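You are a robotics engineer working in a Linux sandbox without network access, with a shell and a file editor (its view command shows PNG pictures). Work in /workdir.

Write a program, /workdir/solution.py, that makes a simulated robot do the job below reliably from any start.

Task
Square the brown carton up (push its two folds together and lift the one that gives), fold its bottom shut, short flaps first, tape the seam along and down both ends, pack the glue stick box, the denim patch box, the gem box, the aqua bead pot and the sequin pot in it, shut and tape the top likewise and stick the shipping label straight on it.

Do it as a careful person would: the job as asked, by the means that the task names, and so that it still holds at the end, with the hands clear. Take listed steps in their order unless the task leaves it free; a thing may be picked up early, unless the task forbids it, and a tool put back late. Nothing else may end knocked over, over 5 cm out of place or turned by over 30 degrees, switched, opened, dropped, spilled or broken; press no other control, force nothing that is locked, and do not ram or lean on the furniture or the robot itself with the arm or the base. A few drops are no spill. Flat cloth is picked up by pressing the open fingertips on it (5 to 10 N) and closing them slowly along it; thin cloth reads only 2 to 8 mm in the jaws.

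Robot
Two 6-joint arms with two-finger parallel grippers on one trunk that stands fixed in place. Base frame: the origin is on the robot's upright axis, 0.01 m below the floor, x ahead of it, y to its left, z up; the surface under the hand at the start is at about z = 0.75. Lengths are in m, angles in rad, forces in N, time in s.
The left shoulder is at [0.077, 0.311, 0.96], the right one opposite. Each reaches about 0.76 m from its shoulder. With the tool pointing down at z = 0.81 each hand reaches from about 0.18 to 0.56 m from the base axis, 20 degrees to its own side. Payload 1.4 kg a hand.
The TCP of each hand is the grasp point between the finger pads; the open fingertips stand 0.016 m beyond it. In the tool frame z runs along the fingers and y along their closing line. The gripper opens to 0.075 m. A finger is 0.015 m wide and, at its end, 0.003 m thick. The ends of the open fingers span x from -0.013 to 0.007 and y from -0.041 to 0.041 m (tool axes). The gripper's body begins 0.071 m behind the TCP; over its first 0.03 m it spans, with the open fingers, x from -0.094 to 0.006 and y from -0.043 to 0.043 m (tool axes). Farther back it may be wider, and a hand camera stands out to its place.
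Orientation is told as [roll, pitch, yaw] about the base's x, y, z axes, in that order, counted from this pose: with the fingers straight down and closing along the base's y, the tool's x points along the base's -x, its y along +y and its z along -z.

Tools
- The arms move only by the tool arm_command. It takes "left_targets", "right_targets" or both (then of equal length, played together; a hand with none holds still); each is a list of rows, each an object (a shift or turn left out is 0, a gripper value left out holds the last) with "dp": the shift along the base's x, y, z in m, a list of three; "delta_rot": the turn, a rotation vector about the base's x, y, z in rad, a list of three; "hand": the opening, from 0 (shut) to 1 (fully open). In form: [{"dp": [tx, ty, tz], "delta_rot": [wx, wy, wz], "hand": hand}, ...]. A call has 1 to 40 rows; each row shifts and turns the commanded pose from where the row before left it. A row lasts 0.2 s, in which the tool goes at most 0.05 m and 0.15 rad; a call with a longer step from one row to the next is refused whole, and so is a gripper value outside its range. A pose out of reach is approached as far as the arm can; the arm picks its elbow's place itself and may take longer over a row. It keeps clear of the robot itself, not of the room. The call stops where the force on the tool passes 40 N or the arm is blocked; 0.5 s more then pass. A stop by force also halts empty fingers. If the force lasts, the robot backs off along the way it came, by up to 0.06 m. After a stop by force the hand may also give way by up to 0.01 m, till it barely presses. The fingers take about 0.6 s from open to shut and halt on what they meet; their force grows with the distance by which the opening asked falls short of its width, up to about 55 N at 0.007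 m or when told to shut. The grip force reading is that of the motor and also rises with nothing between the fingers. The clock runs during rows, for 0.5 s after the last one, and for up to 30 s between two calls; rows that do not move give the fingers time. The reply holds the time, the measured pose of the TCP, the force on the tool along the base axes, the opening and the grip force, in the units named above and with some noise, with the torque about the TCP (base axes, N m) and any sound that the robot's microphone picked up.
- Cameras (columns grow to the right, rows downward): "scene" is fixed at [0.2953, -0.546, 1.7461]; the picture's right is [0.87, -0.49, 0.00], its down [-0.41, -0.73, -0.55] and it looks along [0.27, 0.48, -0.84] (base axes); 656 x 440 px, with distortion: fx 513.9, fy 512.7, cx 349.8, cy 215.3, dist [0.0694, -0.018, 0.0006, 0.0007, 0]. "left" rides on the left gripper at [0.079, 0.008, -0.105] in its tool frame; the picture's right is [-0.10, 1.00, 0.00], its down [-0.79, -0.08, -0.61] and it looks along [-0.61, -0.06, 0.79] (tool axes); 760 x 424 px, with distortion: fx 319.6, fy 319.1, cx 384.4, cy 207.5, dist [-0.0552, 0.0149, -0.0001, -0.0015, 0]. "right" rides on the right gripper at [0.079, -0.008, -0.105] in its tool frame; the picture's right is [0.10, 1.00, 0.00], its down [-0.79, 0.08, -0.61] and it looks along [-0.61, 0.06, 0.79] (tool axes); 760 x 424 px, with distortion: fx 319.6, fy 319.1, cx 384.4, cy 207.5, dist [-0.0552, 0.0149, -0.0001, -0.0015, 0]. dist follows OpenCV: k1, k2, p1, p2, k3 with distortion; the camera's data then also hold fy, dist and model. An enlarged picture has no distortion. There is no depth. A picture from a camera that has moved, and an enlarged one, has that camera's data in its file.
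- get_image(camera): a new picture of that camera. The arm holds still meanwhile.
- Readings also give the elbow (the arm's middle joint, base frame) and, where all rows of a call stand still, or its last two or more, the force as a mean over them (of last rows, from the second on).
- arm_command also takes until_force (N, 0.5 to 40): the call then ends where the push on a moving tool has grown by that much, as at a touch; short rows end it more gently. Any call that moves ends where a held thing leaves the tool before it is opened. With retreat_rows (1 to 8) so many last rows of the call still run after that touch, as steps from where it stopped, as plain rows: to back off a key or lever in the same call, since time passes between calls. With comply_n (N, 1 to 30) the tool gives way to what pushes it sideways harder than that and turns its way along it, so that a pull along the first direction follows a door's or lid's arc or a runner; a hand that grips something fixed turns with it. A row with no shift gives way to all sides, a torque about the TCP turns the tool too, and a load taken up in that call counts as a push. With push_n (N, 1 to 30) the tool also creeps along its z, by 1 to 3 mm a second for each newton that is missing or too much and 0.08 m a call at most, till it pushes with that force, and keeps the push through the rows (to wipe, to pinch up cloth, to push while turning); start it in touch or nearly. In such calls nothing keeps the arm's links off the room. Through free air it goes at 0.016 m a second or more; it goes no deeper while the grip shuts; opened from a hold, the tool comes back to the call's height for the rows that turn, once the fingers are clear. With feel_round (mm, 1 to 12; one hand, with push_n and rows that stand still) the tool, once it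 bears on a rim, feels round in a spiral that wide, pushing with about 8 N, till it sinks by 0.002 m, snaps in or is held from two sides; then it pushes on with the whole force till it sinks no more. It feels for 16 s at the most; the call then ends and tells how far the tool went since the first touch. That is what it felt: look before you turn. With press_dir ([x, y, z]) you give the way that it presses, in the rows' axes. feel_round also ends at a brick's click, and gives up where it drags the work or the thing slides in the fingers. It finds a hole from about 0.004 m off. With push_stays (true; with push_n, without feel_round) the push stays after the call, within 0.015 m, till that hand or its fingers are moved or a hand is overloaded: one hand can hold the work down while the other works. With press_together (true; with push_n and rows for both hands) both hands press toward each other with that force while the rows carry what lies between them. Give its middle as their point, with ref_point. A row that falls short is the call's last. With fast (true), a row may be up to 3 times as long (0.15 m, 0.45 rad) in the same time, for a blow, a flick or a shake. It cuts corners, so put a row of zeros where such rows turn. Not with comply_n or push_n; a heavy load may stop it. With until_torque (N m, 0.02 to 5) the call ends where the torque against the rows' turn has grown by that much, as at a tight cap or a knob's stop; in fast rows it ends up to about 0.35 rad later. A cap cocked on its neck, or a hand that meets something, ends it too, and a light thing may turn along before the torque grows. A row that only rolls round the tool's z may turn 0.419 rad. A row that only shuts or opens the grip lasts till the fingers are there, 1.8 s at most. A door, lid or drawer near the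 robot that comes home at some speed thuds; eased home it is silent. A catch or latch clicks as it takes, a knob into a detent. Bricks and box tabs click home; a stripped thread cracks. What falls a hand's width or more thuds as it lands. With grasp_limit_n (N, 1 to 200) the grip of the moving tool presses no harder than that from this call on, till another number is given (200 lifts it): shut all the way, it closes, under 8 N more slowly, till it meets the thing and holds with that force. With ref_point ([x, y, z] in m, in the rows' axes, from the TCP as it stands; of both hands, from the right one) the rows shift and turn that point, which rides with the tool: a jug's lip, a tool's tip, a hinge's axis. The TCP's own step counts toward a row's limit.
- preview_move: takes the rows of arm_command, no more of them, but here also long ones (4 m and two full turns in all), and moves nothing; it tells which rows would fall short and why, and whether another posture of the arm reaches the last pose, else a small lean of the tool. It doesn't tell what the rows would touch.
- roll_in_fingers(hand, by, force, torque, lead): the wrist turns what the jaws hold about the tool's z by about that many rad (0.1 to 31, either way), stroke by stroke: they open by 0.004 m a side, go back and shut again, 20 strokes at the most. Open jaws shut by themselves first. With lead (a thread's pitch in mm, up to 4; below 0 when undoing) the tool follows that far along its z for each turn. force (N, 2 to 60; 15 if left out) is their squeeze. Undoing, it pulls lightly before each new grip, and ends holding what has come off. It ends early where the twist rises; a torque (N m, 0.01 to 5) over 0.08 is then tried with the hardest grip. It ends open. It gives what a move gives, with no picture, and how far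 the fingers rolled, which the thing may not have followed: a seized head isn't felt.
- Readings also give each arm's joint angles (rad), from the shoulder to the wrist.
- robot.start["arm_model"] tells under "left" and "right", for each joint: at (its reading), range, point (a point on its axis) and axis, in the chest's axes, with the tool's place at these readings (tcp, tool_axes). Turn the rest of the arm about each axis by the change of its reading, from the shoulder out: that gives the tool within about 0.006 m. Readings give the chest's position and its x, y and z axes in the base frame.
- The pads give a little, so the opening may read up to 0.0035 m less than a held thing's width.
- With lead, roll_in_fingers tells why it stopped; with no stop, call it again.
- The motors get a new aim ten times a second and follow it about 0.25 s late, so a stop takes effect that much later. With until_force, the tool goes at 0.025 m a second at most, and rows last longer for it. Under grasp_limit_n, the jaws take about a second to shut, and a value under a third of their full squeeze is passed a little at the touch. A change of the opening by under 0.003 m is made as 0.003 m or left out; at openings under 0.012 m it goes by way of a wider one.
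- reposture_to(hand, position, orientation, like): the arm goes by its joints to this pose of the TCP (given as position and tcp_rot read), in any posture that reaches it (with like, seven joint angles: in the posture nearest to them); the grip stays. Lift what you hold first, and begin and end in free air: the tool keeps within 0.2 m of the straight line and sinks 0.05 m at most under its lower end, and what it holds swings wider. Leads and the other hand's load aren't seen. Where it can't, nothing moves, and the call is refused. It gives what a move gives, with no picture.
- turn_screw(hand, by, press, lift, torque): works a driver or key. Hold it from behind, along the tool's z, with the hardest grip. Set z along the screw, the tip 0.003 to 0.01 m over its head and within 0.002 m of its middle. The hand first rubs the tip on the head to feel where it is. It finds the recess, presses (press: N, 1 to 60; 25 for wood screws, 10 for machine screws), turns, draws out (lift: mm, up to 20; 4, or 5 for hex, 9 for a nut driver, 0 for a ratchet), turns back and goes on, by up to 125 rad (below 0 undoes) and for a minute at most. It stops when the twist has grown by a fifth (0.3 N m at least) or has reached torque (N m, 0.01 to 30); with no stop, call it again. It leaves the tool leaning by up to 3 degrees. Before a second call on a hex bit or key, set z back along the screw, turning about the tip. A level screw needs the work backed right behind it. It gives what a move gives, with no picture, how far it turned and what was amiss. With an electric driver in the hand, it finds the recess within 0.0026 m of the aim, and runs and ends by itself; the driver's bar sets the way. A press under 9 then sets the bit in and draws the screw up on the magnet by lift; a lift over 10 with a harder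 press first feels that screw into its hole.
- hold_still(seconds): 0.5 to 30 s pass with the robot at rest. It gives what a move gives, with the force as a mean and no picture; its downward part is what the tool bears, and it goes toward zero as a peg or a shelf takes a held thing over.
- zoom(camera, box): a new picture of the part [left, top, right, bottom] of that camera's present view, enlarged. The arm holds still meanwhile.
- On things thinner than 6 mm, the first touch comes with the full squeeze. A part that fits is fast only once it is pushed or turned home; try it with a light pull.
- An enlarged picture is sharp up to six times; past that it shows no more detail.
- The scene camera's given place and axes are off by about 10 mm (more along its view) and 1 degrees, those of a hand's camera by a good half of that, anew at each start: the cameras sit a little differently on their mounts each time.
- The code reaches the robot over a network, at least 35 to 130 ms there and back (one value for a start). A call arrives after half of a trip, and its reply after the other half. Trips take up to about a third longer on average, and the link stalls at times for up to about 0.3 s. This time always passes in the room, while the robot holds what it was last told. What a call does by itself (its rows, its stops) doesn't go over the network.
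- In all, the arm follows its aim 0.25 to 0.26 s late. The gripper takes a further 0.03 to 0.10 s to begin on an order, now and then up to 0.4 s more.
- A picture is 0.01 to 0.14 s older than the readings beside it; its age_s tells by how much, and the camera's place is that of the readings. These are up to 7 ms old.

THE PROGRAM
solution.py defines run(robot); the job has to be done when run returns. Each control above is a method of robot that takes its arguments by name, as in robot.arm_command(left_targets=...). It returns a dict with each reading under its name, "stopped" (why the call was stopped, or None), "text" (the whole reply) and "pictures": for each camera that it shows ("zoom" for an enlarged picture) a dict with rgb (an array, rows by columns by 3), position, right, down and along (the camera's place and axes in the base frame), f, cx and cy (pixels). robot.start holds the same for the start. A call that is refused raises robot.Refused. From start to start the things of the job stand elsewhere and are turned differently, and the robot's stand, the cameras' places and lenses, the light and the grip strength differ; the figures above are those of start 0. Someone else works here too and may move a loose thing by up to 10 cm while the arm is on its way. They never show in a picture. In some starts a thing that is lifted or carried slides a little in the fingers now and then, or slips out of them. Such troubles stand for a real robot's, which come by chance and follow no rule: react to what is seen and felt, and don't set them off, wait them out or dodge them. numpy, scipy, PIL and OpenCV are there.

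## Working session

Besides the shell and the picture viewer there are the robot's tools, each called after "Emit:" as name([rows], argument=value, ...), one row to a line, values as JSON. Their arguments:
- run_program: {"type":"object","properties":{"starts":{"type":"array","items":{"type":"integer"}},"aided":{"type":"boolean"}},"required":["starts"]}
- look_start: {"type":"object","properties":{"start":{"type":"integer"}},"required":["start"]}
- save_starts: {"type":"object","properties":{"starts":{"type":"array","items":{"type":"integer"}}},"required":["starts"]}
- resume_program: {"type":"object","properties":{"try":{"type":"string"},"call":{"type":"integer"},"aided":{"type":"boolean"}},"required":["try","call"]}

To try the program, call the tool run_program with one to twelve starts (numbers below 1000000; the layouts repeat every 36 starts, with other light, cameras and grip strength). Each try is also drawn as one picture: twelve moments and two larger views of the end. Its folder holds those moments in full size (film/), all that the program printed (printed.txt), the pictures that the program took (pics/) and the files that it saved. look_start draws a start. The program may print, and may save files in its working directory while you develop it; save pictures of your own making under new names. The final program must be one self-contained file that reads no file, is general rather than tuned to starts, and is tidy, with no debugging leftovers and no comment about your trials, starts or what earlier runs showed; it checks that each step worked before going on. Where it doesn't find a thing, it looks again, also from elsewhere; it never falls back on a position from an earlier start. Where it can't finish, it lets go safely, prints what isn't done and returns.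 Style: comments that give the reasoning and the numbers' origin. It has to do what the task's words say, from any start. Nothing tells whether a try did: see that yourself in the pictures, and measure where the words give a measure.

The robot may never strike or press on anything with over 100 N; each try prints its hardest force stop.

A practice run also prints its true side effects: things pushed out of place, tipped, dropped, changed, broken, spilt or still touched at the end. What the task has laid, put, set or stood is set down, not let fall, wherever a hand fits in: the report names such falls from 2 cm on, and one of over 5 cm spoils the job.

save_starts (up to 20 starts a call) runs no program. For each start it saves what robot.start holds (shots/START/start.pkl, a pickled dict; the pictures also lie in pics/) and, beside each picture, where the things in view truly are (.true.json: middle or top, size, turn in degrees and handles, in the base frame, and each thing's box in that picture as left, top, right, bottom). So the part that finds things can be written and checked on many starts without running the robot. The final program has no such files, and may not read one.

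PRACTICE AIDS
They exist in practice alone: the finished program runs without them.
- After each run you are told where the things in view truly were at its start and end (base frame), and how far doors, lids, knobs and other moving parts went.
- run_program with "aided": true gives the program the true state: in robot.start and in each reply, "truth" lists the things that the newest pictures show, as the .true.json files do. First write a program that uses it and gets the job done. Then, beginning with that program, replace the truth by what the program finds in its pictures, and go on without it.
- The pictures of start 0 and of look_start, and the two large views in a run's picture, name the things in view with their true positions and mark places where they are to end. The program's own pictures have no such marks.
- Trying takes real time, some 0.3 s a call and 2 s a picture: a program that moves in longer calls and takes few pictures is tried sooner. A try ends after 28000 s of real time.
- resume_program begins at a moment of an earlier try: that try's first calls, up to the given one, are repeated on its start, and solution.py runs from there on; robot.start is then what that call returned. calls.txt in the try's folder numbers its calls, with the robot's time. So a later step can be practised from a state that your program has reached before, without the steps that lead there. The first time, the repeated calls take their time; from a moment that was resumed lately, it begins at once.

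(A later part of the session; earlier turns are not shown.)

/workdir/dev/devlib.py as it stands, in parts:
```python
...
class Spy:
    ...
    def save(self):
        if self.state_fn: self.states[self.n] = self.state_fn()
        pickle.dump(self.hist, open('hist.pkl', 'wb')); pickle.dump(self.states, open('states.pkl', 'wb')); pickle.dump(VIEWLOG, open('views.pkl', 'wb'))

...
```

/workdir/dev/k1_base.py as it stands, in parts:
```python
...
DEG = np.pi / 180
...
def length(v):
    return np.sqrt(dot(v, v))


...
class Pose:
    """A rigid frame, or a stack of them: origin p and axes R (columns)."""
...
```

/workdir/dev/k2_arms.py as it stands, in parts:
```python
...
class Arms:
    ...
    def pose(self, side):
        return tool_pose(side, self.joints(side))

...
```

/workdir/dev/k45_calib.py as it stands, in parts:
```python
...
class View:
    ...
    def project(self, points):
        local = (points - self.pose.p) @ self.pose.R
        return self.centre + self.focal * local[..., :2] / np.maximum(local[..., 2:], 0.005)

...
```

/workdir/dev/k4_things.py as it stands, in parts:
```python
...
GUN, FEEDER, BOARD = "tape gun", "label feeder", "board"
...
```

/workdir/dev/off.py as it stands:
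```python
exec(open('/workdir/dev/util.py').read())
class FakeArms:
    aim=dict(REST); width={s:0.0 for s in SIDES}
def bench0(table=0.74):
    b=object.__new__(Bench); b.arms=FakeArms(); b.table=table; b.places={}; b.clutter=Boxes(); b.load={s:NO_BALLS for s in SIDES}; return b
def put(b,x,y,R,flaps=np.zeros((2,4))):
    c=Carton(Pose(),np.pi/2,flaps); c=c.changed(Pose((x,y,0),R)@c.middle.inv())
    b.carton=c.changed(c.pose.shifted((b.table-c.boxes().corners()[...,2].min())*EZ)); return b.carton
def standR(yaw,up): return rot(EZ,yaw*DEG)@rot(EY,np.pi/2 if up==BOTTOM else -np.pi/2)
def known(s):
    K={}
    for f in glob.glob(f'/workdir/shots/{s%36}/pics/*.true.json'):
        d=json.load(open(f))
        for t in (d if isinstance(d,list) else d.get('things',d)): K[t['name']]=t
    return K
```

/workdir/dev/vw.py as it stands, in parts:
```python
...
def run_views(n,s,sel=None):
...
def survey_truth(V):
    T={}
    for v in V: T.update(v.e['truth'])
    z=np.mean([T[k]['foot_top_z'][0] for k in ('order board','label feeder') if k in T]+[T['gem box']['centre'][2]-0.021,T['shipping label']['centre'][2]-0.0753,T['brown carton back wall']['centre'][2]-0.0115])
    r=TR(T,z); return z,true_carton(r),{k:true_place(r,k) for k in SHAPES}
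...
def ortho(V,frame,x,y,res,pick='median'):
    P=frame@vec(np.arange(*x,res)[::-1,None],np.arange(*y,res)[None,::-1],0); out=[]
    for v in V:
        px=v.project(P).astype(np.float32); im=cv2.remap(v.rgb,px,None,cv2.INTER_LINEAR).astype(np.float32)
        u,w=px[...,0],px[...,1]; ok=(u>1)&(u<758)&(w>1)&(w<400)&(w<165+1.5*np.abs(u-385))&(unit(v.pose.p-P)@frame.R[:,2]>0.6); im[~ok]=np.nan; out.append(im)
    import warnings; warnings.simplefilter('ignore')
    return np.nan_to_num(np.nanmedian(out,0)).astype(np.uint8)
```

```bash
cd /workdir && cat dev/k7_carton.py dev/k8_tape.py dev/k9_pack.py
```

```text
# ----------------------------------------------------------------------------
# Turning the carton and folding its flaps
# ----------------------------------------------------------------------------
PINCH_FORCE = 7.0
FLAP_OPENING, FLAP_GRIP = 0.035, 25.0


def carton_way(bench, goal):
    """Poses of the carton's middle from where it is to `goal`, just clear of the table, and its boxes at each.

    The first and the last pose come twice, for the hands to come and to go.
    """
    start = bench.carton.middle
    shape = bench.carton.boxes().at(start.inv())

    def afloat(pose, gap):
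        return pose.shifted((bench.table + gap - shape.at(pose).corners()[..., 2].min()) * EZ)

    way = stacked([start] * 2 + [afloat(start.toward(goal, s), 0.016) for s in np.linspace(0, 1, 5)] + [afloat(goal, 0)] * 2)
    return way, [shape.at(pose) for pose in way]


def flap_grips(width):
    """Ways to take a flap in the jaws, in the flap's frame, and their costs."""
    across, slant, face = grid(np.linspace(-1, 1, 5), np.arange(-60, 61, 10) * DEG, (-1, 1))
    grips = Pose(vec(FLAP - 0.022, across * (width / 2 - 0.038), 0), rot(EZ, slant) @ axes(-EX, face[:, None] * EY))
    return grips, 0.5 * slant**2 + 0.2 * across**2


def plan_splay(bench, walls):
    carton = bench.carton
    flaps = dict(zip(SIDES, sorted(walls, key=lambda wall: -carton.walls().p[wall, 1])))
    states = [carton] * 2 + [carton.changed(flaps={(TOP, wall): angle * DEG for wall in walls})
                             for angle in (-18, -36, -54, -26, -26)]
    grips, cost = flap_grips(SHORT)
    off = vec(np.r_[0.04, np.zeros(len(states) - 2), 0.04], 0, 0)
    options = {side: (stacked([state.flap_frames()[TOP, flaps[side]] for state in states]) @ grips[:, None].shifted(off), cost)
               for side in SIDES}
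    return bench.weigh(options, dict.fromkeys(SIDES, FLAP_OPENING), [state.boxes() for state in states]), states[-1]


def splay_flaps(bench):
    """Bend the short top flaps outward, each in one hand's jaws: the hand with its camera is nearly as long as the carton."""
    arms = bench.arms
    scored, splayed = plan_splay(bench, (RIGHT_WALL, LEFT_WALL))
    plan = bench.decide("bend the flaps out", [scored])
    bench.travel(step_of(plan, 0), dict.fromkeys(SIDES, FLAP_OPENING))
    arms.move(step_of(plan, 1), speed=0.06)
    arms.stay(dict.fromkeys(SIDES, 0), rows=1, grasp_limit_n=FLAP_GRIP)
    arms.move({side: plan[side][2:-1] for side in SIDES}, speed=0.04)
    arms.stay(dict.fromkeys(SIDES, FLAP_OPENING), rows=1)
    arms.move(step_of(plan, -1), speed=0.1)
    bench.carton = splayed


def flap_carries(bench, goals, end):
    carton = bench.carton
    wall, across, slant, face = grid(range(4), np.linspace(-1, 1, 5), np.arange(-60, 61, 10) * DEG, (-1, 1))
    grips = Pose(vec(FLAP - 0.022, across * np.where(wall % 2, 0.05, 0.08), 0), rot(EZ, slant) @ axes(-EX, face[:, None] * EY))
    grips = carton.middle.inv() @ carton.flap_frames()[end][wall] @ grips
    plans = []
    for goal, cost in goals:
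        way, boxes = carton_way(bench, goal)
        off = vec(np.r_[0.05, np.zeros(len(way) - 2), 0.05] * (1 if end == TOP else -1), 0, 0)
        plans += bench.weigh_hands(way @ grips[:, None].shifted(off), cost + 0.5 * slant**2 + 0.2 * across**2, FLAP_OPENING, boxes)
    return plans


def carry_by_flap(bench, goals, end):
    """Take one of the open flaps at `end` in the jaws and set the carton's middle at the best of the `goals`."""
    arms, carton = bench.arms, bench.carton
    plan = bench.decide("carry the carton", flap_carries(bench, goals, end))
    side, = plan
    bench.rest(OTHER[side])
    bench.travel(step_of(plan, 0), {side: FLAP_OPENING})
    arms.move(step_of(plan, 1), speed=0.06)
    arms.stay({side: 0}, rows=1, grasp_limit_n=FLAP_GRIP)
    arms.move({side: plan[side][2:-1]}, speed=0.1)
    arms.stay({side: FLAP_OPENING}, rows=1)
    arms.move(step_of(plan, -1), speed=0.1)
    bench.carton = carton.changed(plan[side][-2] @ plan[side][1].inv() @ carton.pose)


def plan_roll(bench, wall, place, turn):
    """Scored plan for rolling the upturned carton onto a long `wall`, to end at `place`, turned about the vertical by `turn`."""
    carton, start = bench.carton, bench.carton.middle
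    way_round = 1 if wall == BACK_WALL else -1
    shape, axis = carton.boxes().at(start.inv()), start.R[:, 1] * way_round
    edge, hinge = vec(HINGE[0] + FLAP, 0, way_round * (SHORT / 2 + CARD)), vec(-0.022, 0, -way_round * 0.06)
    end = Pose((*place, bench.table + SHORT / 2 + CARD), rot(EZ, turn) @ rot(axis, np.pi / 2) @ start.R)
    # Held there, it hangs tipped by about 60 degrees, which is well past the dead point of 45.
    landing = end.turned(np.outer(vec(-30, -15, 0) * DEG, rot(EZ, turn) @ axis), end @ edge)
    hanging = start.turned(60 * DEG * axis, start @ hinge)
    hanging = hanging.shifted((bench.table + 0.025 - (hanging @ edge)[2]) * EZ)
    way = stacked([start, start, hanging, landing[0].shifted(0.025 * EZ), *landing, end])
    gaps = np.r_[0.035, np.zeros(len(way) - 2), 0.035]
    turned = rot(EZ, turn * (np.arange(len(way)) > 2) * vec(0, 0.5, 1)[:, None, None]) @ ATTITUDES[:, None]
    turned = turned.reshape(-1, len(way), 3, 3)
    options, inward = {}, {}
    for side in SIDES:
        out = -MIRROR[side] * np.sign(start.R[1, 1])
        inward[side] = -out * way.R[..., 1]
        tips = Pose(way @ (hinge + out * vec(0, LONG / 2 + CARD + gaps, 0)), turned)
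        options[side] = tips @ Pose(-TIP), 3 * (1 - dot(turned[..., 2], inward[side]).min(-1))
    score, plan = bench.weigh(options, dict.fromkeys(SIDES, 0), [shape.at(pose) for pose in way])
    return score, (plan, way, inward)


def roll_over(bench, plans):
    """Two shut fingertips on the short walls make a hinge, by which the carton is rolled over its lower edge."""
    arms, carton = bench.arms, bench.carton
    plan, way, inward = bench.decide("turn the carton over", plans)
    bench.travel(step_of(plan, 0), dict.fromkeys(SIDES, 0))
    arms.settle(*SIDES, tolerance=0.004, tries=2)
    arms.move(step_of(plan, 1), speed=0.04)
    for k in range(1, len(way) - 1):
        arms.move(step_of(plan, k), speed=0.05, push={side: PINCH_FORCE * inward[side][k] for side in SIDES})
    arms.stay(push=dict.fromkeys(SIDES, ZERO), rows=3)
    arms.move(step_of(plan, -1), speed=0.06)
    bench.carton = carton.changed(way[-1] @ carton.middle.inv() @ carton.pose)


def two_tip_strokes(frames):
    """Ways for two open fingertips to follow a flap's outer face through its `frames`, and their costs."""
    first, last, twist, untwist, face = grid(np.arange(-60, 21, 10) * DEG, np.arange(0, 61, 10) * DEG,
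                                             *[np.arange(-30, 31, 10) * DEG] * 2, (0, np.pi))
    share = np.linspace(0, 1, len(frames))
    lean, twist = [a[:, None] + (b - a)[:, None] * share for a, b in ((first, last), (twist, untwist))]
    tips = Pose(vec(0.069 - 0.03 * np.abs(twist), 0, -CARD / 2), rot(EZ, twist) @ rot(EY, lean) @ rot(EZ, face)[:, None])
    # Leaning more than 45 degrees away from the camera, the fingers would lie on their sloping edges.
    on_edge = np.maximum(lean * np.cos(face)[:, None] - 35 * DEG, 0)[:, -1] / (10 * DEG)
    return frames @ tips @ Pose(-TIP), (1 - np.cos(lean) + 3 * twist**2).mean(-1) + on_edge**2


def one_tip_strokes(frames):
    """The same for shut fingertips, which may come from any side."""
    follow = frames[-1].turn_to(frames) * vec(0, 0.3)[:, None, None, None]
    turned = (rot(follow) @ ATTITUDES[:, None]).reshape(-1, len(frames), 3, 3)
    strokes = Pose(frames @ (0.062, 0, -CARD / 2), turned) @ Pose(-TIP)
    return strokes, 1 - dot(turned[..., 2], frames.R[..., 2]).mean(-1)


def plan_fold(bench, end, walls, angle, strokes, opening):
    carton = bench.carton.squared()
    flaps = dict(zip(SIDES, sorted(walls, key=lambda wall: -carton.walls().p[wall, 1])))
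    states = [carton.changed(flaps={(end, wall): carton.flaps[end, wall] * (1 - share) + angle * share - back for wall in walls})
              for share, back in [(0, 22 * DEG * np.sign(angle))] + [(share, 0) for share in np.linspace(0, 1, 7)]]
    pushed_face = Pose(R=rot(EX, np.pi * (angle < 0)))
    frames = {side: stacked([state.flap_frames()[end, flaps[side]] for state in states]) @ pushed_face for side in SIDES}
    boxes = [state.boxes() for state in states[1:2] + states[1:]]
    return bench.weigh({side: strokes(frames[side]) for side in SIDES}, dict.fromkeys(SIDES, opening), boxes), frames


def fold_pair(bench, end, walls, angle, strokes, opening, hold):
    """Fold two opposite flaps at once, so that the two pushes cancel and the carton stays where it is."""
    arms = bench.arms
    scored, frames = plan_fold(bench, end, walls, angle, strokes, opening)
    plan = bench.decide("fold the flaps", [scored])
    bench.travel(step_of(plan, 0), dict.fromkeys(SIDES, opening))
    for k, force in enumerate((0, 2, 3, 4, 4.5, 5, 6), 1):
        arms.move(step_of(plan, k), speed=0.06, push={side: force * frames[side].R[k, :, 2] for side in SIDES})
    bench.wait(hold)
    arms.move({side: plan[side][-2:0:-1] for side in SIDES}, speed=0.1, push=dict.fromkeys(SIDES, ZERO))
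    bench.carton = bench.carton.squared().changed(flaps={(end, wall): 0.72 * angle for wall in walls})


def plan_tuck(bench, end, wall, short):
    carton = bench.carton.changed(flaps={(end, short): 95 * DEG})
    states = [carton] * 2 + [carton.changed(flaps={(end, wall): angle * DEG}) for angle in (18, 36)]
    grips, cost = flap_grips(LONG)
    off = vec(0.045, 0, 0, 0)
    folds = stacked([state.flap_frames()[end, wall] for state in states]) @ grips[:, None].shifted(vec(off, 0, 0))
    across, attitude = grid((-0.04, -0.025, 0.025, 0.04), range(len(ATTITUDES)))
    tips = carton.flap_frames()[end, short] @ vec(0.052, across[:, None], -CARD / 2 - off)
    holds = Pose(tips, ATTITUDES[attitude, None]) @ Pose(-TIP)
    score, plan = bench.weigh({LEFT: (folds, cost), RIGHT: (holds, 0.3 * tilt(ATTITUDES[attitude]) ** 2)},
                              {LEFT: 0.02, RIGHT: 0}, [state.boxes() for state in states])
    return score, (plan, states[-1])


def shut_flap(bench, end, wall, side):
    """Push a long flap shut and keep it pressed down. The other hand has hold of the carton and pushes back."""
    arms, carton, brace = bench.arms, bench.carton, OTHER[side]
    angles = np.linspace(carton.flaps[end, wall], np.pi / 2, 7)
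    states = [carton.changed(flaps={(end, wall): angle}) for angle in np.r_[angles[0] - 25 * DEG, angles]]
    frames = stacked([state.flap_frames()[end, wall] for state in states])
    plan = bench.choose("shut a long flap", {side: one_tip_strokes(frames)}, {side: 0}, [state.boxes() for state in states[1:2] + states[1:]])
    bench.travel(step_of(plan, 0), {side: 0})
    for k, force in enumerate((0, 6, 7, 7, 7, 7, 7), 1):
        push = force * frames.R[k, :, 2]
        arms.move(step_of(plan, k), speed=0.05, push={side: push, brace: (*-0.8 * push[:2], arms.push[brace][2])})
    arms.stay(push={side: -12 * EZ}, rows=3)
    bench.carton = states[-1]


def fold_long_flaps(bench, end, short):
    """A short flap that stands 10 degrees proud would jam the long ones, so the flap `short` is held down at first."""
    arms = bench.arms
    near, far = sorted((FRONT_WALL, BACK_WALL), key=lambda wall: bench.carton.walls().p[wall, 0])
    plan, tucked = bench.decide("fold a long flap", [plan_tuck(bench, end, far, short)])
    bench.travel(step_of(plan, 0), {LEFT: FLAP_OPENING, RIGHT: 0})
    arms.move(step_of(plan, 1), speed=0.05, push={RIGHT: -1.5 * EZ})
    arms.stay({LEFT: 0}, rows=1, grasp_limit_n=FLAP_GRIP)
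    arms.move({LEFT: plan[LEFT][2:]}, speed=0.04, push={LEFT: -3 * EZ})
    arms.move({RIGHT: plan[RIGHT][0]}, speed=0.1, push={RIGHT: ZERO})
    bench.carton = tucked
    shut_flap(bench, end, near, RIGHT)
    arms.move({LEFT: plan[LEFT][2]}, speed=0.05, push={LEFT: ZERO})
    arms.stay({LEFT: FLAP_OPENING}, rows=1)
    arms.move({LEFT: plan[LEFT][2].shifted(0.04 * EZ)}, speed=0.1)
    bench.carton = bench.carton.changed(flaps={(end, far): 16 * DEG})
    shut_flap(bench, end, far, LEFT)
    bench.wait(20)
    bench.carton = bench.carton.changed(flaps={(end, near): 53 * DEG, (end, far): 53 * DEG})
    arms.move({side: arms.aim[side].shifted(0.065 * EZ - 0.03 * bench.carton.walls().R[wall, :, 2])
               for side, wall in zip(SIDES, (far, near))}, speed=0.06, push=dict.fromkeys(SIDES, ZERO))


# ----------------------------------------------------------------------------
# The tape gun
# ----------------------------------------------------------------------------
ROLLER, ROLLER_RADIUS = vec(0.106, -0.057, 0.029), 0.0125
GUN_WEIGHT, GUN_CENTRE = 3.7, vec(-0.01, -0.012, 0.025)
HANDLE_OPENING = 0.05
CARRY_GRIP = Pose((-0.09, -0.027, 0.024), down(0, 25 * DEG))
TAPING_GRIP = Pose((-0.08, -0.027, 0.024), down(np.pi, 0))


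def take_gun(bench, grip):
    arms, at = bench.arms, bench.places[GUN] @ grip
    bench.travel({RIGHT: at @ Pose(-0.06 * EZ)}, {RIGHT: HANDLE_OPENING})
    arms.move({RIGHT: at}, speed=0.06)
    arms.settle(RIGHT, tolerance=0.003, tries=2)
    arms.stay({RIGHT: 0}, rows=1, grasp_limit_n=200)
    del bench.places[GUN]
    bench.held = grip.inv()
    arms.burden[RIGHT], bench.load[RIGHT] = (GUN_WEIGHT, bench.held @ GUN_CENTRE), GUN_SHAPE.at(bench.held).balls()
    arms.move({RIGHT: at.shifted(0.04 * EZ)}, speed=0.06)


def put_gun(bench, place):
    arms, at = bench.arms, place @ bench.held.inv()
    bench.travel({RIGHT: at.shifted(0.04 * EZ)})
    arms.move({RIGHT: at}, speed=0.05)
    arms.burden[RIGHT], bench.load[RIGHT], bench.places[GUN] = (0.0, ZERO), NO_BALLS, place
    arms.stay(push={RIGHT: ZERO}, rows=2)
    arms.stay({RIGHT: HANDLE_OPENING}, rows=1)
    arms.move({RIGHT: at @ Pose(-0.06 * EZ)}, speed=0.1)


def lid_frame(carton):
    """The middle of the standing carton's upper face: x along the seam to the left, z up."""
    along = carton.pose.R[:, 1] * np.sign(carton.pose.R[1, 1])
    return Pose(carton.middle.p + (HINGE[0] + CARD / 2) * EZ, axes(EZ, along))


def gun_on_lid(x, z, lean):
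    return Pose(vec(x, 0, z), rot(-EY, lean) @ axes(EY, -EZ)) @ Pose(-ROLLER)


# The roller's way in the lid's frame: x, z, lean of the gun in degrees, and push along x and z.
END = LONG / 2 + CARD + ROLLER_RADIUS
ROLL_FORCE, HOLD_FORCE = 5.0, 12.0
UP_FIRST_END = [(-END - 0.035, -0.048, 40, 0, 0), (-END - 0.004, -0.05, 40, 0, 0), (-END, -0.052, 40, ROLL_FORCE, 0),
                (-END, -0.006, 40, ROLL_FORCE, 0), (-END, -0.006, 40, 0, 0), (-END + 0.002, 0.014, 25, 0, 0)]
FIRST_HALF = [(-0.116, 0.014, 10, 0, 0), (-0.114, 0.0125, 10, 0, -ROLL_FORCE), (-0.015, 0.0125, 10, 0, -ROLL_FORCE)]
SECOND_HALF = [(0.05, 0.0125, 10, 0, -ROLL_FORCE), (0.118, 0.0125, 0, 0, -ROLL_FORCE), (0.118, 0.0125, 0, 0, 0)]
DOWN_LAST_END = [(END + 0.006, 0.016, -30, 0, 0), (END + 0.008, -0.012, -54, 0, 0), (END, -0.012, -54, 0, 0),
                 (END, -0.012, -54, -ROLL_FORCE, 0), (END, -0.062, -54, -ROLL_FORCE, 0)]
CUT = [(END, -0.07, -50, -2, 0), (END + 0.006, -0.07, -22, -2, 0)]
CLEAR = [(END + 0.03, -0.06, -22, 0, 0), (END + 0.03, 0.045, -12, 0, 0), (0.0, 0.05, 15, 0, 0)]


def gun_stroke(bench, way):
    x, z, lean = np.transpose(way)[:3]
    return lid_frame(bench.carton) @ gun_on_lid(x, z, lean * DEG) @ bench.held.inv()


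def roll_tape(bench, way):
    """Run the roller along a part of its way and return what was heard."""
    heard = ""
    for pose, (*_, along, up) in zip(gun_stroke(bench, way), way):
        bench.arms.move({RIGHT: pose}, speed=0.025 if along or up else 0.05, push={RIGHT: lid_frame(bench.carton).R @ (along, 0, up)})
        heard += bench.arms.reply.get("heard") or ""
    return heard


def plan_beside_gun(bench, way, holds, cost, opening):
    """The best of the left hand's `holds` on the lid (poses of its fingertips) while the gun goes its `way`."""
    gun = gun_stroke(bench, way[:1] + way)
    strokes = lid_frame(bench.carton) @ holds[:, None].shifted(vec(0, 0, np.r_[0.05, np.zeros(len(way))])) @ Pose(-TIP)
    return bench.weigh({RIGHT: (gun[None], 0), LEFT: (strokes, cost)}, {LEFT: opening, RIGHT: 0.022})


def plan_straddle(bench):
    lean, twist, face = grid(np.arange(0, 60, 5) * DEG, np.arange(-20, 21, 10) * DEG, (0, np.pi))
    holds = Pose((0.06, 0, 0), rot(EZ, twist) @ rot(EY, lean) @ rot(EZ, face) @ TOOL_DOWN)
    return plan_beside_gun(bench, FIRST_HALF, holds, (lean - 0.5) ** 2 + twist**2, FULL_OPENING)


def plan_pin(bench):
    x, attitude = grid((0.0, 0.05, 0.08, 0.105), range(len(ATTITUDES)))
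    holds = Pose(vec(x, -0.066, 0), ATTITUDES[attitude])
    return plan_beside_gun(bench, SECOND_HALF[-1:] + DOWN_LAST_END[::2] + CUT[1:] + CLEAR[:2], holds, 0.5 * tilt(holds.R) ** 2, 0)


def tape_seam(bench, end):
    arms = bench.arms
    ajar, shut = bench.carton, bench.carton.changed(flaps={(end, wall): np.pi / 2 for wall in range(4)})
    bench.carton = shut
    hold = bench.decide("hold the long flaps down", [plan_straddle(bench)])[LEFT]
    pin = bench.decide("steady the carton", [plan_pin(bench)])[LEFT]
    bench.carton = ajar
    bench.travel({RIGHT: gun_stroke(bench, UP_FIRST_END)[0], LEFT: hold[0].shifted(0.02 * EZ)}, {LEFT: FULL_OPENING})
    arms.move({LEFT: hold[1]}, speed=0.05, push={LEFT: -HOLD_FORCE * EZ})
    bench.carton = shut
    roll_tape(bench, UP_FIRST_END + FIRST_HALF)
    arms.stay(push={LEFT: ZERO}, rows=2)
    arms.move({LEFT: hold[0]})
    bench.rest(LEFT)
    roll_tape(bench, SECOND_HALF)
    bench.travel({LEFT: pin[0]}, {LEFT: 0})
    arms.move({LEFT: pin[1]}, speed=0.05)
    arms.stay(push={LEFT: -HOLD_FORCE * EZ})
    roll_tape(bench, DOWN_LAST_END + CUT + CLEAR[:2])
    arms.stay(push={LEFT: ZERO}, rows=2)
    arms.move({LEFT: pin[0]})
    bench.rest(LEFT)
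    roll_tape(bench, CLEAR[2:])


# ----------------------------------------------------------------------------
# Packing
# ----------------------------------------------------------------------------
ITEM_GRIP = 12.0
# Two rows along the carton. The fingers' roots leave no room to set anything nearer to a long wall.
SLOTS = {"glue stick box": (0.05, 0.037), "denim patch box": (0.059, -0.033), "gem box": (-0.057, 0.036),
         "aqua bead pot": (-0.086, -0.034), "sequin pot": (-0.027, -0.034)}


def plan_packing(bench, name):
    long, wide, high = ITEM_SIZES[name]
    lid = lid_frame(bench.carton)
    floor = lid.shifted((bench.table + 2 * CARD - lid.p[2]) * EZ)
    turn, lean, roll, along = grid(np.arange(0, 360, 15 if long == wide else 180) * DEG, np.arange(-20, 41, 5) * DEG,
                                   np.arange(-18, 19, 3) * DEG, np.unique(np.linspace(-1, 1, 5) * max(long / 2 - 0.025, 0)))
    grip = Pose(vec(along, 0, max(0.02, high - 0.012)), down(0, lean))
    opening = min(wide + 0.026, FULL_OPENING)
    raised = np.maximum(TIP[2] + 0.002 + opening / 2 * np.abs(np.sin(roll)) - grip.p[:, 2], 0)
    pick = bench.places[name] @ Pose(vec(0, 0, raised), rot(EZ, turn)) @ grip.turned(roll[:, None] * EX)
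    x, y = SLOTS[name]
    # On the way in, hand and camera keep to the middle; up there the arm reaches only with a leaning hand.
    entry = [floor @ Pose(vec(-0.09 * np.sin(a), 0, z), down(np.pi, a)) for a, z in ((np.maximum(lean, 0.55), 0.215), (np.maximum(lean, 0.2), 0.11))]
    put = floor @ planar(x, 0.3 * y, raised, np.pi) @ grip
    steps = [pick.shifted(0.05 * EZ), pick, *entry, put.shifted(0.045 * EZ), put]
    strokes = Pose(np.stack([step.p for step in steps], 1), np.stack([step.R for step in steps], 1))
    cost = (roll / 0.2) ** 2 + (along / 0.04) ** 2 + lean**2
    return bench.weigh({LEFT: (strokes, cost)}, {LEFT: opening - 0.02}, touched=(name, BOARD), alone=True), floor


def pack_item(bench, name):
    arms, wide = bench.arms, ITEM_SIZES[name][1]
    scored, floor = plan_packing(bench, name)
    stroke = bench.decide(f"pack the {name}", [scored])[LEFT]
    y = SLOTS[name][1]
    inside = [stroke[3], *stroke[4:].shifted(0.7 * y * floor.R[:, 1]).turned(3 * DEG * np.sign(y) * floor.R[:, 0])]
    bench.travel({LEFT: stroke[0]}, {LEFT: min(wide + 0.026, FULL_OPENING)})
    arms.move({LEFT: stroke[1].shifted(0.025 * EZ)}, speed=0.06)
    arms.settle(LEFT)
    arms.move({LEFT: stroke[1]}, speed=0.05)
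    arms.stay({LEFT: 0}, rows=1, grasp_limit_n=ITEM_GRIP)
    bench.load[LEFT] = SHAPES[name].at(stroke[1].inv() @ bench.places.pop(name)).balls()
    arms.move({LEFT: stroke[0]}, speed=0.06)
    bench.travel({LEFT: stroke[2]})
    arms.move({LEFT: inside[:-1]}, speed=0.06)
    arms.settle(LEFT, tolerance=0.003, tries=2)
    arms.move({LEFT: inside[-1]}, speed=0.04)
    arms.stay({LEFT: wide + 0.008}, rows=1)
    bench.load[LEFT] = NO_BALLS
    arms.move({LEFT: inside[1::-1] + [stroke[2]]}, speed=0.08)
```

```bash
cd /workdir && cat dev/e3.py dev/lab.py dev/util.py dev/dry.py dev/tp.py; ls runs | tail -15
```

```text
def square(robot,A,top=110):
    L,R=SIDES
    def sp(side,**k): return dev_space(robot,A,side,**k)
    C=true_flat(robot); K=true_carton(robot)
    def F(*f): return C.R@vec(*f)
    ang=vec(2,6,15,30,50,70,90,top)*DEG
    pts=np.vstack([(0,-0.425,0.04),(0,-0.425,0.0),vec(0,-0.24-0.17*np.cos(ang)-0.005*np.sin(ang),0.17*np.sin(ang)-0.006-0.008*np.sin(ang))])
    r=poke(sp(R,work=K.boxes(),opening=0),C@pts,((overhang(ATTITUDES,F(0,1,0))-0.15)/0.05)**2+tilt(ATTITUDES)**2+3*dot(ATTITUDES[...,1],F(1,0,0))**2,name='r')
    l=poke(sp(L,work=K.changed(corner=85*DEG).boxes(),opening=0),C@np.array([(0,0.015,0.0),(0,0.004,0.0)]),(np.maximum(overhang(ATTITUDES,F(0,-1,0))+0.15,0)/0.05)**2+tilt(ATTITUDES)**2+3*dot(ATTITUDES[...,1],F(1,0,0))**2,name='l')
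    A.move({R:sp(R,work=K.boxes()).route(A.aim[R],r[0]),L:sp(L,work=K.boxes()).route(A.aim[L],l[0].shifted(0.04*EZ))},{R:0,L:0})
    A.move({L:l[0],R:r[1]},speed=0.08)
    A.move({L:l[1],R:r[2]},speed=0.03,push={L:F(0,-3,-4),R:F(0,3,-1)})
    A.stay(rows=6,push={L:F(0,-19,-6),R:F(0,19,0)})
    for P,f,t in zip(r[3:],(17,12,7,4,3,2,2),(0,0,0,0.1,0.2,0.35,0.5)):
        A.move({R:P,L:l[1].turned(F(-t,0,0),l[1]@TIP)},speed=0.06,push={L:F(0,-f,-2-f/5),R:F(0,f,0)})
    return C,l,r
def experiment(robot, A):
    L,R=SIDES
    C,l,r=square(robot,A)
    A.move({R:r[-1].shifted(C.R@(0,-0.12,0))},speed=0.08,push={L:ZERO,R:ZERO})
    robot.hold_still(seconds=2);robot.hold_still(seconds=20)
    peek(robot,C@(0,-0.2,0.05),0.35)
LABEL_LONG, LABEL_WIDE = 0.114, 0.076
ON_FEEDER = Pose((-0.027,0,0.075))
def experiment(robot,A):
    b=DevBench(robot,A)
    lid=lid_frame(b.carton); goal=lid@planar(0,-0.04,0,np.pi)
    slant=20*DEG
    tips=Pose(vec(-LABEL_LONG/2+0.014,-0.022*np.sin(slant),0),rot(EZ,slant)@axes(EX,-EY))
    th=vec(45,32,20,10,4)*DEG
    lay=goal@Pose(tips.p+vec(0.1-0.099*np.cos(th),0,0.099*np.sin(th)),rot(EY,20*DEG)@tips.R)@Pose(-TIP)
    def show(side=None):
        if ISDRY: return
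        if side: robot.get_image(camera=side)
        else: peek(robot,goal.p,0.13)
        t=robot.truth['shipping label']; log('   label',np.round(1000*(goal.inv()@t['centre'])),t['yaw']-(goal.yaw/DEG-90),t['tilt'],t['foot_top_z'],'shipping label' in robot.seen)
    pts=goal@vec([0.04,0.04,-0.005],0,[0.06,0,0])
    strokes=Pose(pts,ATTITUDES[:,None])@Pose(-TIP)
    plan=b.decide('lay',[b.weigh({RIGHT:(lay[[-1,-1,-1]][None],0),LEFT:(strokes,tilt(ATTITUDES)**2)},{LEFT:0,RIGHT:0})])
    b.travel({RIGHT:lay[0]}); A.settle(RIGHT); show(RIGHT)
    b.travel({LEFT:plan[LEFT][0]},{LEFT:0}); show(LEFT)
    for k in range(1,5):
        A.move({RIGHT:lay[k]},speed=0.03)
        if k in(2,4): show(RIGHT)
    A.move({LEFT:plan[LEFT][1]},speed=0.04); A.stay(push={LEFT:-5*EZ}); show(LEFT)
    A.move({LEFT:plan[LEFT][2]},speed=0.02); show(RIGHT)
    A.move({RIGHT:lay[-1].shifted(0.004*EZ)},{RIGHT:0.012},speed=0.01); show(RIGHT)
    A.move({RIGHT:lay[-1].shifted(goal.R@(-0.022,-0.02,0.008)).turned(0.2*EZ)},speed=0.02); show(RIGHT)
    A.move({LEFT:plan[LEFT][2].shifted(goal.R@(-0.04,0,0))},speed=0.02); show(RIGHT)
    A.stay(push={LEFT:ZERO}); A.move({LEFT:plan[LEFT][0]}); show(LEFT)
import sys,glob,json,pickle,os
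sys.path.insert(0,'/workdir/dev')
for _f in sorted(glob.glob('/workdir/dev/k[0-9]*.py')): exec(compile(open(_f).read(),_f,'exec'))
from PIL import Image
np.set_printoptions(precision=3,suppress=True,linewidth=200)
def loadpic(f):
    c=json.load(open(f[:-4]+'.json')); c={k:(np.array(v) if isinstance(v,list) else v) for k,v in c.items()}
    c['rgb']=np.array(Image.open(f).convert('RGB')); return c
def rundir(n,s=None):
    return sorted(glob.glob(f'/workdir/runs/{int(n):03d}_start'+('*' if s is None else str(s))))[0]
def hist(n,s=None): return pickle.load(open(rundir(n,s)+'/hist.pkl','rb'))
def save(im,f='/workdir/dev/m.png'): Image.fromarray(im).save(f)
# offline dry run of solution.py with an ideal robot (reach check only)
import sys,os,pickle,json,glob,tempfile
import numpy as np
from scipy.spatial.transform import Rotation
start=int(sys.argv[1])%36
src=open('/workdir/solution.py').read()
os.chdir(tempfile.mkdtemp())
G={'DRY':True}
exec(compile(src,'solution.py','exec'),G)
st=pickle.load(open(f'/workdir/shots/{start}/start.pkl','rb'))
truth={}
for f in glob.glob(f'/workdir/shots/{start}/pics/*.true.json'):
    d=json.load(open(f))
    for t in (d if isinstance(d,list) else d.get('things',d)): truth[t['name']]=t
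class Fake:
    class Refused(Exception): pass
    def __init__(s):
        s.start=dict(st); s.start['truth']=list(truth.values()); s.r=dict(s.start); s.r['text']=''; s.r['stopped']=None
        s.P={k:G['read_pose'](st,k) for k in G['SIDES']}; s.worst=(9,)
        if G.get('RESUME'):
            h=pickle.loads(G['RESUME']); s.P={k:G['Pose'](*v) for k,v in h['sent'].items()}
            s.start={'pictures':st['pictures'],**h['reply'],'truth':list(h['truth'].values())}; s.r={**s.start,'text':'','stopped':None}
        s.n=0
    def arm_command(s,**k):
        s.n+=1
        for side in G['SIDES']:
            for row in k.get(side+'_targets',[]):
                P=s.P[side]; s.P[side]=G['Pose'](P.p+row['dp'],G['rot'](row['delta_rot'])@P.R)
                if 'hand' in row: s.r[side+'_gripper_width']=row['hand']*.075
                m=G['margin'](side,s.P[side])
                if m<s.worst[0]: s.worst=(round(m,3),s.n,side,np.round(s.P[side].p,3))
            s.r[side+'_position']=list(s.P[side].p); s.r[side+'_tcp_rot']=list(Rotation.from_matrix(s.P[side].R@G['TOOL_DOWN']).as_euler('xyz'))
        return dict(s.r)
    def reposture_to(s,**k): return dict(s.r)
    def preview_move(s,**k): return {"text":""}
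    def hold_still(s,**k): s.n+=1; return dict(s.r)
    def get_image(s,camera): s.n+=1; return {'text':'','pictures':st['pictures']}
    def zoom(s,camera,box): s.n+=1; return {'text':'','pictures':{'zoom':st['pictures'][camera]}}
G['Arms'].pose=lambda self,side: self.aim[side] if side in self.aim else G['read_pose'](self.reply,side)
F=Fake(); G['run'](F); print(''.join(l for l in open('log.txt') if l.startswith('>')),end=''); print('dry calls',F.n,'worst margin',F.worst)
_roll=roll_tape
def roll_tape(b,way):
    h=''
    for w in way:
        h+=_roll(b,[w]); g=lid_frame(b.carton).inv()@b.arms.pose(RIGHT)@b.held
        if not ISDRY: log('>  cmd',round(w[0]*1000),round(w[1]*1000),w[2:],'roller',np.round(1000*(g@ROLLER)),'lean',round(np.arctan2(g.R[0,0],-g.R[2,0])/DEG),b.arms.reply.get('heard'),b.robot.carton()[:26])
    return h
def look_from(b,side,at,eye,size=0.1):
    az,el,d,roll=grid(np.arange(-180,180,15)*DEG,np.arange(0,80,10)*DEG,(0.2,0.25,0.3,0.36),np.arange(0,360,20)*DEG)
    u=vec(np.cos(az)*np.cos(el),np.sin(az)*np.cos(el),np.sin(el))
    cam=Pose(at+u*d[:,None],axes(-u,np.cross(-u,EZ))@rot(EZ,roll)@rot(EX,-0.3))
    st=(cam@Pose(*CAM[side]).inv())[:,None]
    p=b.choose('look',{side:(st,8*(1-dot(u,unit(eye)))+d)},{side:0.075},[b.carton.boxes()])
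    b.travel(step_of(p,0),{side:0.075})
056_start28
057_start28
058_start28
059_start0
059_start1
059_start10
059_start11
059_start2
059_start3
059_start4
059_start5
059_start6
059_start7
059_start8
059_start9
```

```bash
cd /workdir && sed -i 's/\bTABLE\b/TABLETOP/g; s/\bpick(/sample(/g' dev/k6_eyes.py && grep -n "TABLETOP\|sample(" dev/k6_eyes.py | wc -l && cat > /tmp/a.py <<'E'
exec(open('/workdir/dev/vw.py').read())
ims=[]
for s in (0,7):
    V=run_views(59,s); z,c,P=survey_truth(V)
    ims.append(ortho(V,Pose((0,0,z)),(0.15,0.85),(-0.7,0.7),0.001))
    print(s,z,{k:(p.p.round(3),round(p.yaw/DEG)) for k,p in P.items()})
save(np.vstack(ims))
E
python3 /tmp/a.py
```

```text
7
0 0.7498400000000001 {'tape gun': (array([ 0.509, -0.466,  0.75 ]), -10), 'label feeder': (array([ 0.723, -0.415,  0.75 ]), 0), 'board': (array([0.526, 0.192, 0.75 ]), -179), 'glue stick box': (array([0.406, 0.19 , 0.758]), 91), 'denim patch box': (array([0.486, 0.192, 0.758]), 91), 'gem box': (array([0.568, 0.193, 0.758]), 91), 'aqua bead pot': (array([0.647, 0.149, 0.758]), 91), 'sequin pot': (array([0.645, 0.239, 0.758]), 91)}
7 0.73704 {'tape gun': (array([ 0.481, -0.378,  0.737]), -3), 'label feeder': (array([ 0.65 , -0.25 ,  0.737]), -12), 'board': (array([0.446, 0.319, 0.737]), -13), 'glue stick box': (array([0.563, 0.292, 0.745]), -103), 'denim patch box': (array([0.485, 0.31 , 0.745]), -103), 'gem box': (array([0.405, 0.328, 0.745]), -103), 'aqua bead pot': (array([0.339, 0.389, 0.745]), -103), 'sequin pot': (array([0.319, 0.301, 0.745]), -103)}
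```

View /workdir/dev/m.png

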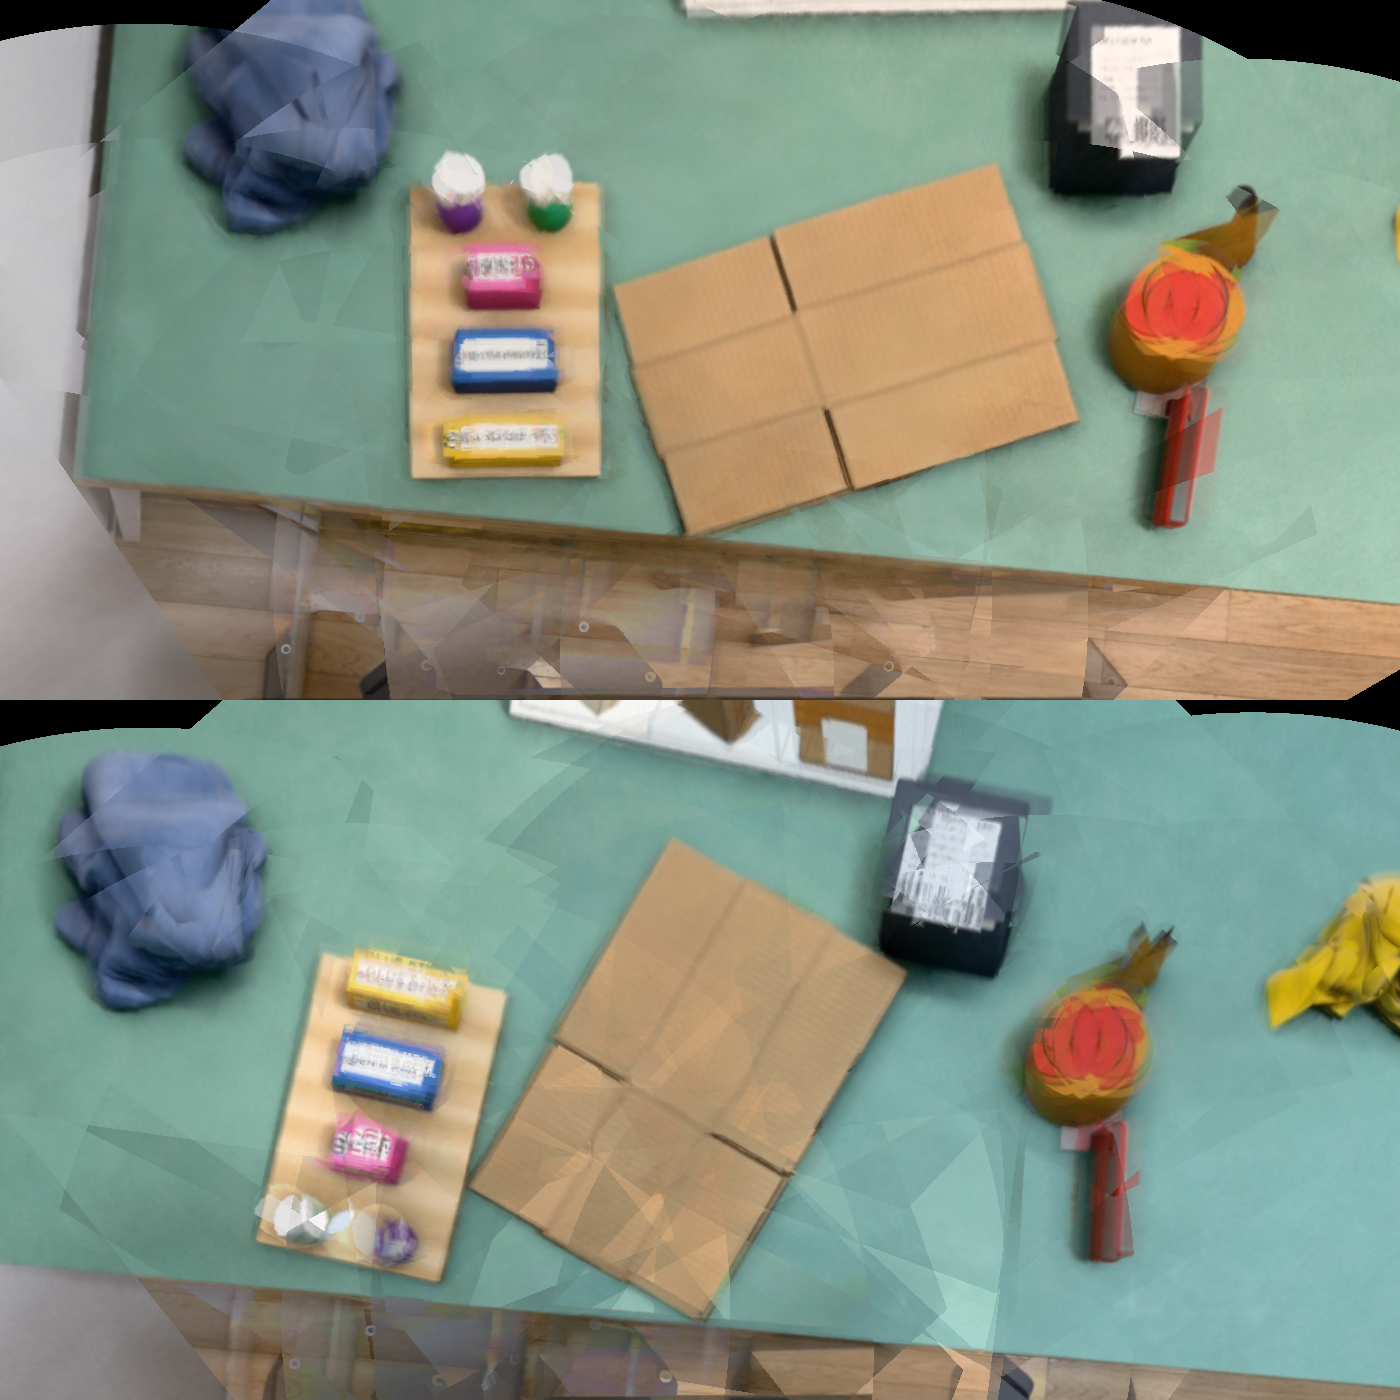

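```bash
cd /workdir && cat > /tmp/a.py <<'E'
exec(open('/workdir/dev/vw.py').read())
ims=[]
for s in (0,7):
    V=run_views(59,s); z,c,P=survey_truth(V); row=[]
    for name,off in ((GUN,(-0.04,0,0.03)),(FEEDER,(0,0,0.05)),('gem box',(0,0,0))):
        p=P[name]@off
        sc=[(length(v.project(p)-(380,130))/300+3*length(v.pose.p-p)) for v in V]
        v=V[int(np.argmin(sc))]; u,w=np.int32(v.project(p)); u=np.clip(u,130,630); w=np.clip(w,100,324)
        row.append(cv2.resize(v.rgb[w-100:w+100,u-130:u+130],None,fx=2,fy=2,interpolation=cv2.INTER_CUBIC))
    ims.append(np.hstack(row))
save(np.vstack(ims))
print(V[0].e['truth'].keys())
K=known(0)
for k in ('red tape gun','aqua bead pot','shipping label','label feeder'): print(K.get(k))
print(list(K))
E
python3 /tmp/a.py
```

```text
dict_keys(['red tape gun', 'denim patch box', 'gem box', 'aqua bead pot', 'shipping label', 'brown carton inside', 'order board', 'brown carton', 'sequin pot', 'glue stick box'])
{'name': 'red tape gun', 'centre': [0.478, -0.47, 0.779], 'size': [0.307, 0.125, 0.058], 'yaw': -10.0, 'tilt': 0, 'foot_top_z': [0.75, 0.808], 'handles': [[0.383, -0.471, 0.779]]}
{'name': 'aqua bead pot', 'centre': [0.647, 0.149, 0.777], 'size': [0.048, 0.048, 0.038], 'yaw': 91.0, 'tilt': 0, 'foot_top_z': [0.758, 0.796]}
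{'name': 'shipping label', 'centre': [0.696, -0.415, 0.825], 'size': [0.076, 0.114, 0.0], 'yaw': -90.0, 'tilt': 0, 'foot_top_z': [0.824, 0.826], 'box': [-13, 351, 40, 380]}
None
['brown carton', 'glue stick box', 'brown carton inside', 'denim patch box', 'gem box', 'aqua bead pot', 'sequin pot', 'shipping label', 'red tape gun', 'brown carton right bottom flap', 'brown carton back bottom flap', 'brown carton back wall', 'brown carton front bottom flap']
```

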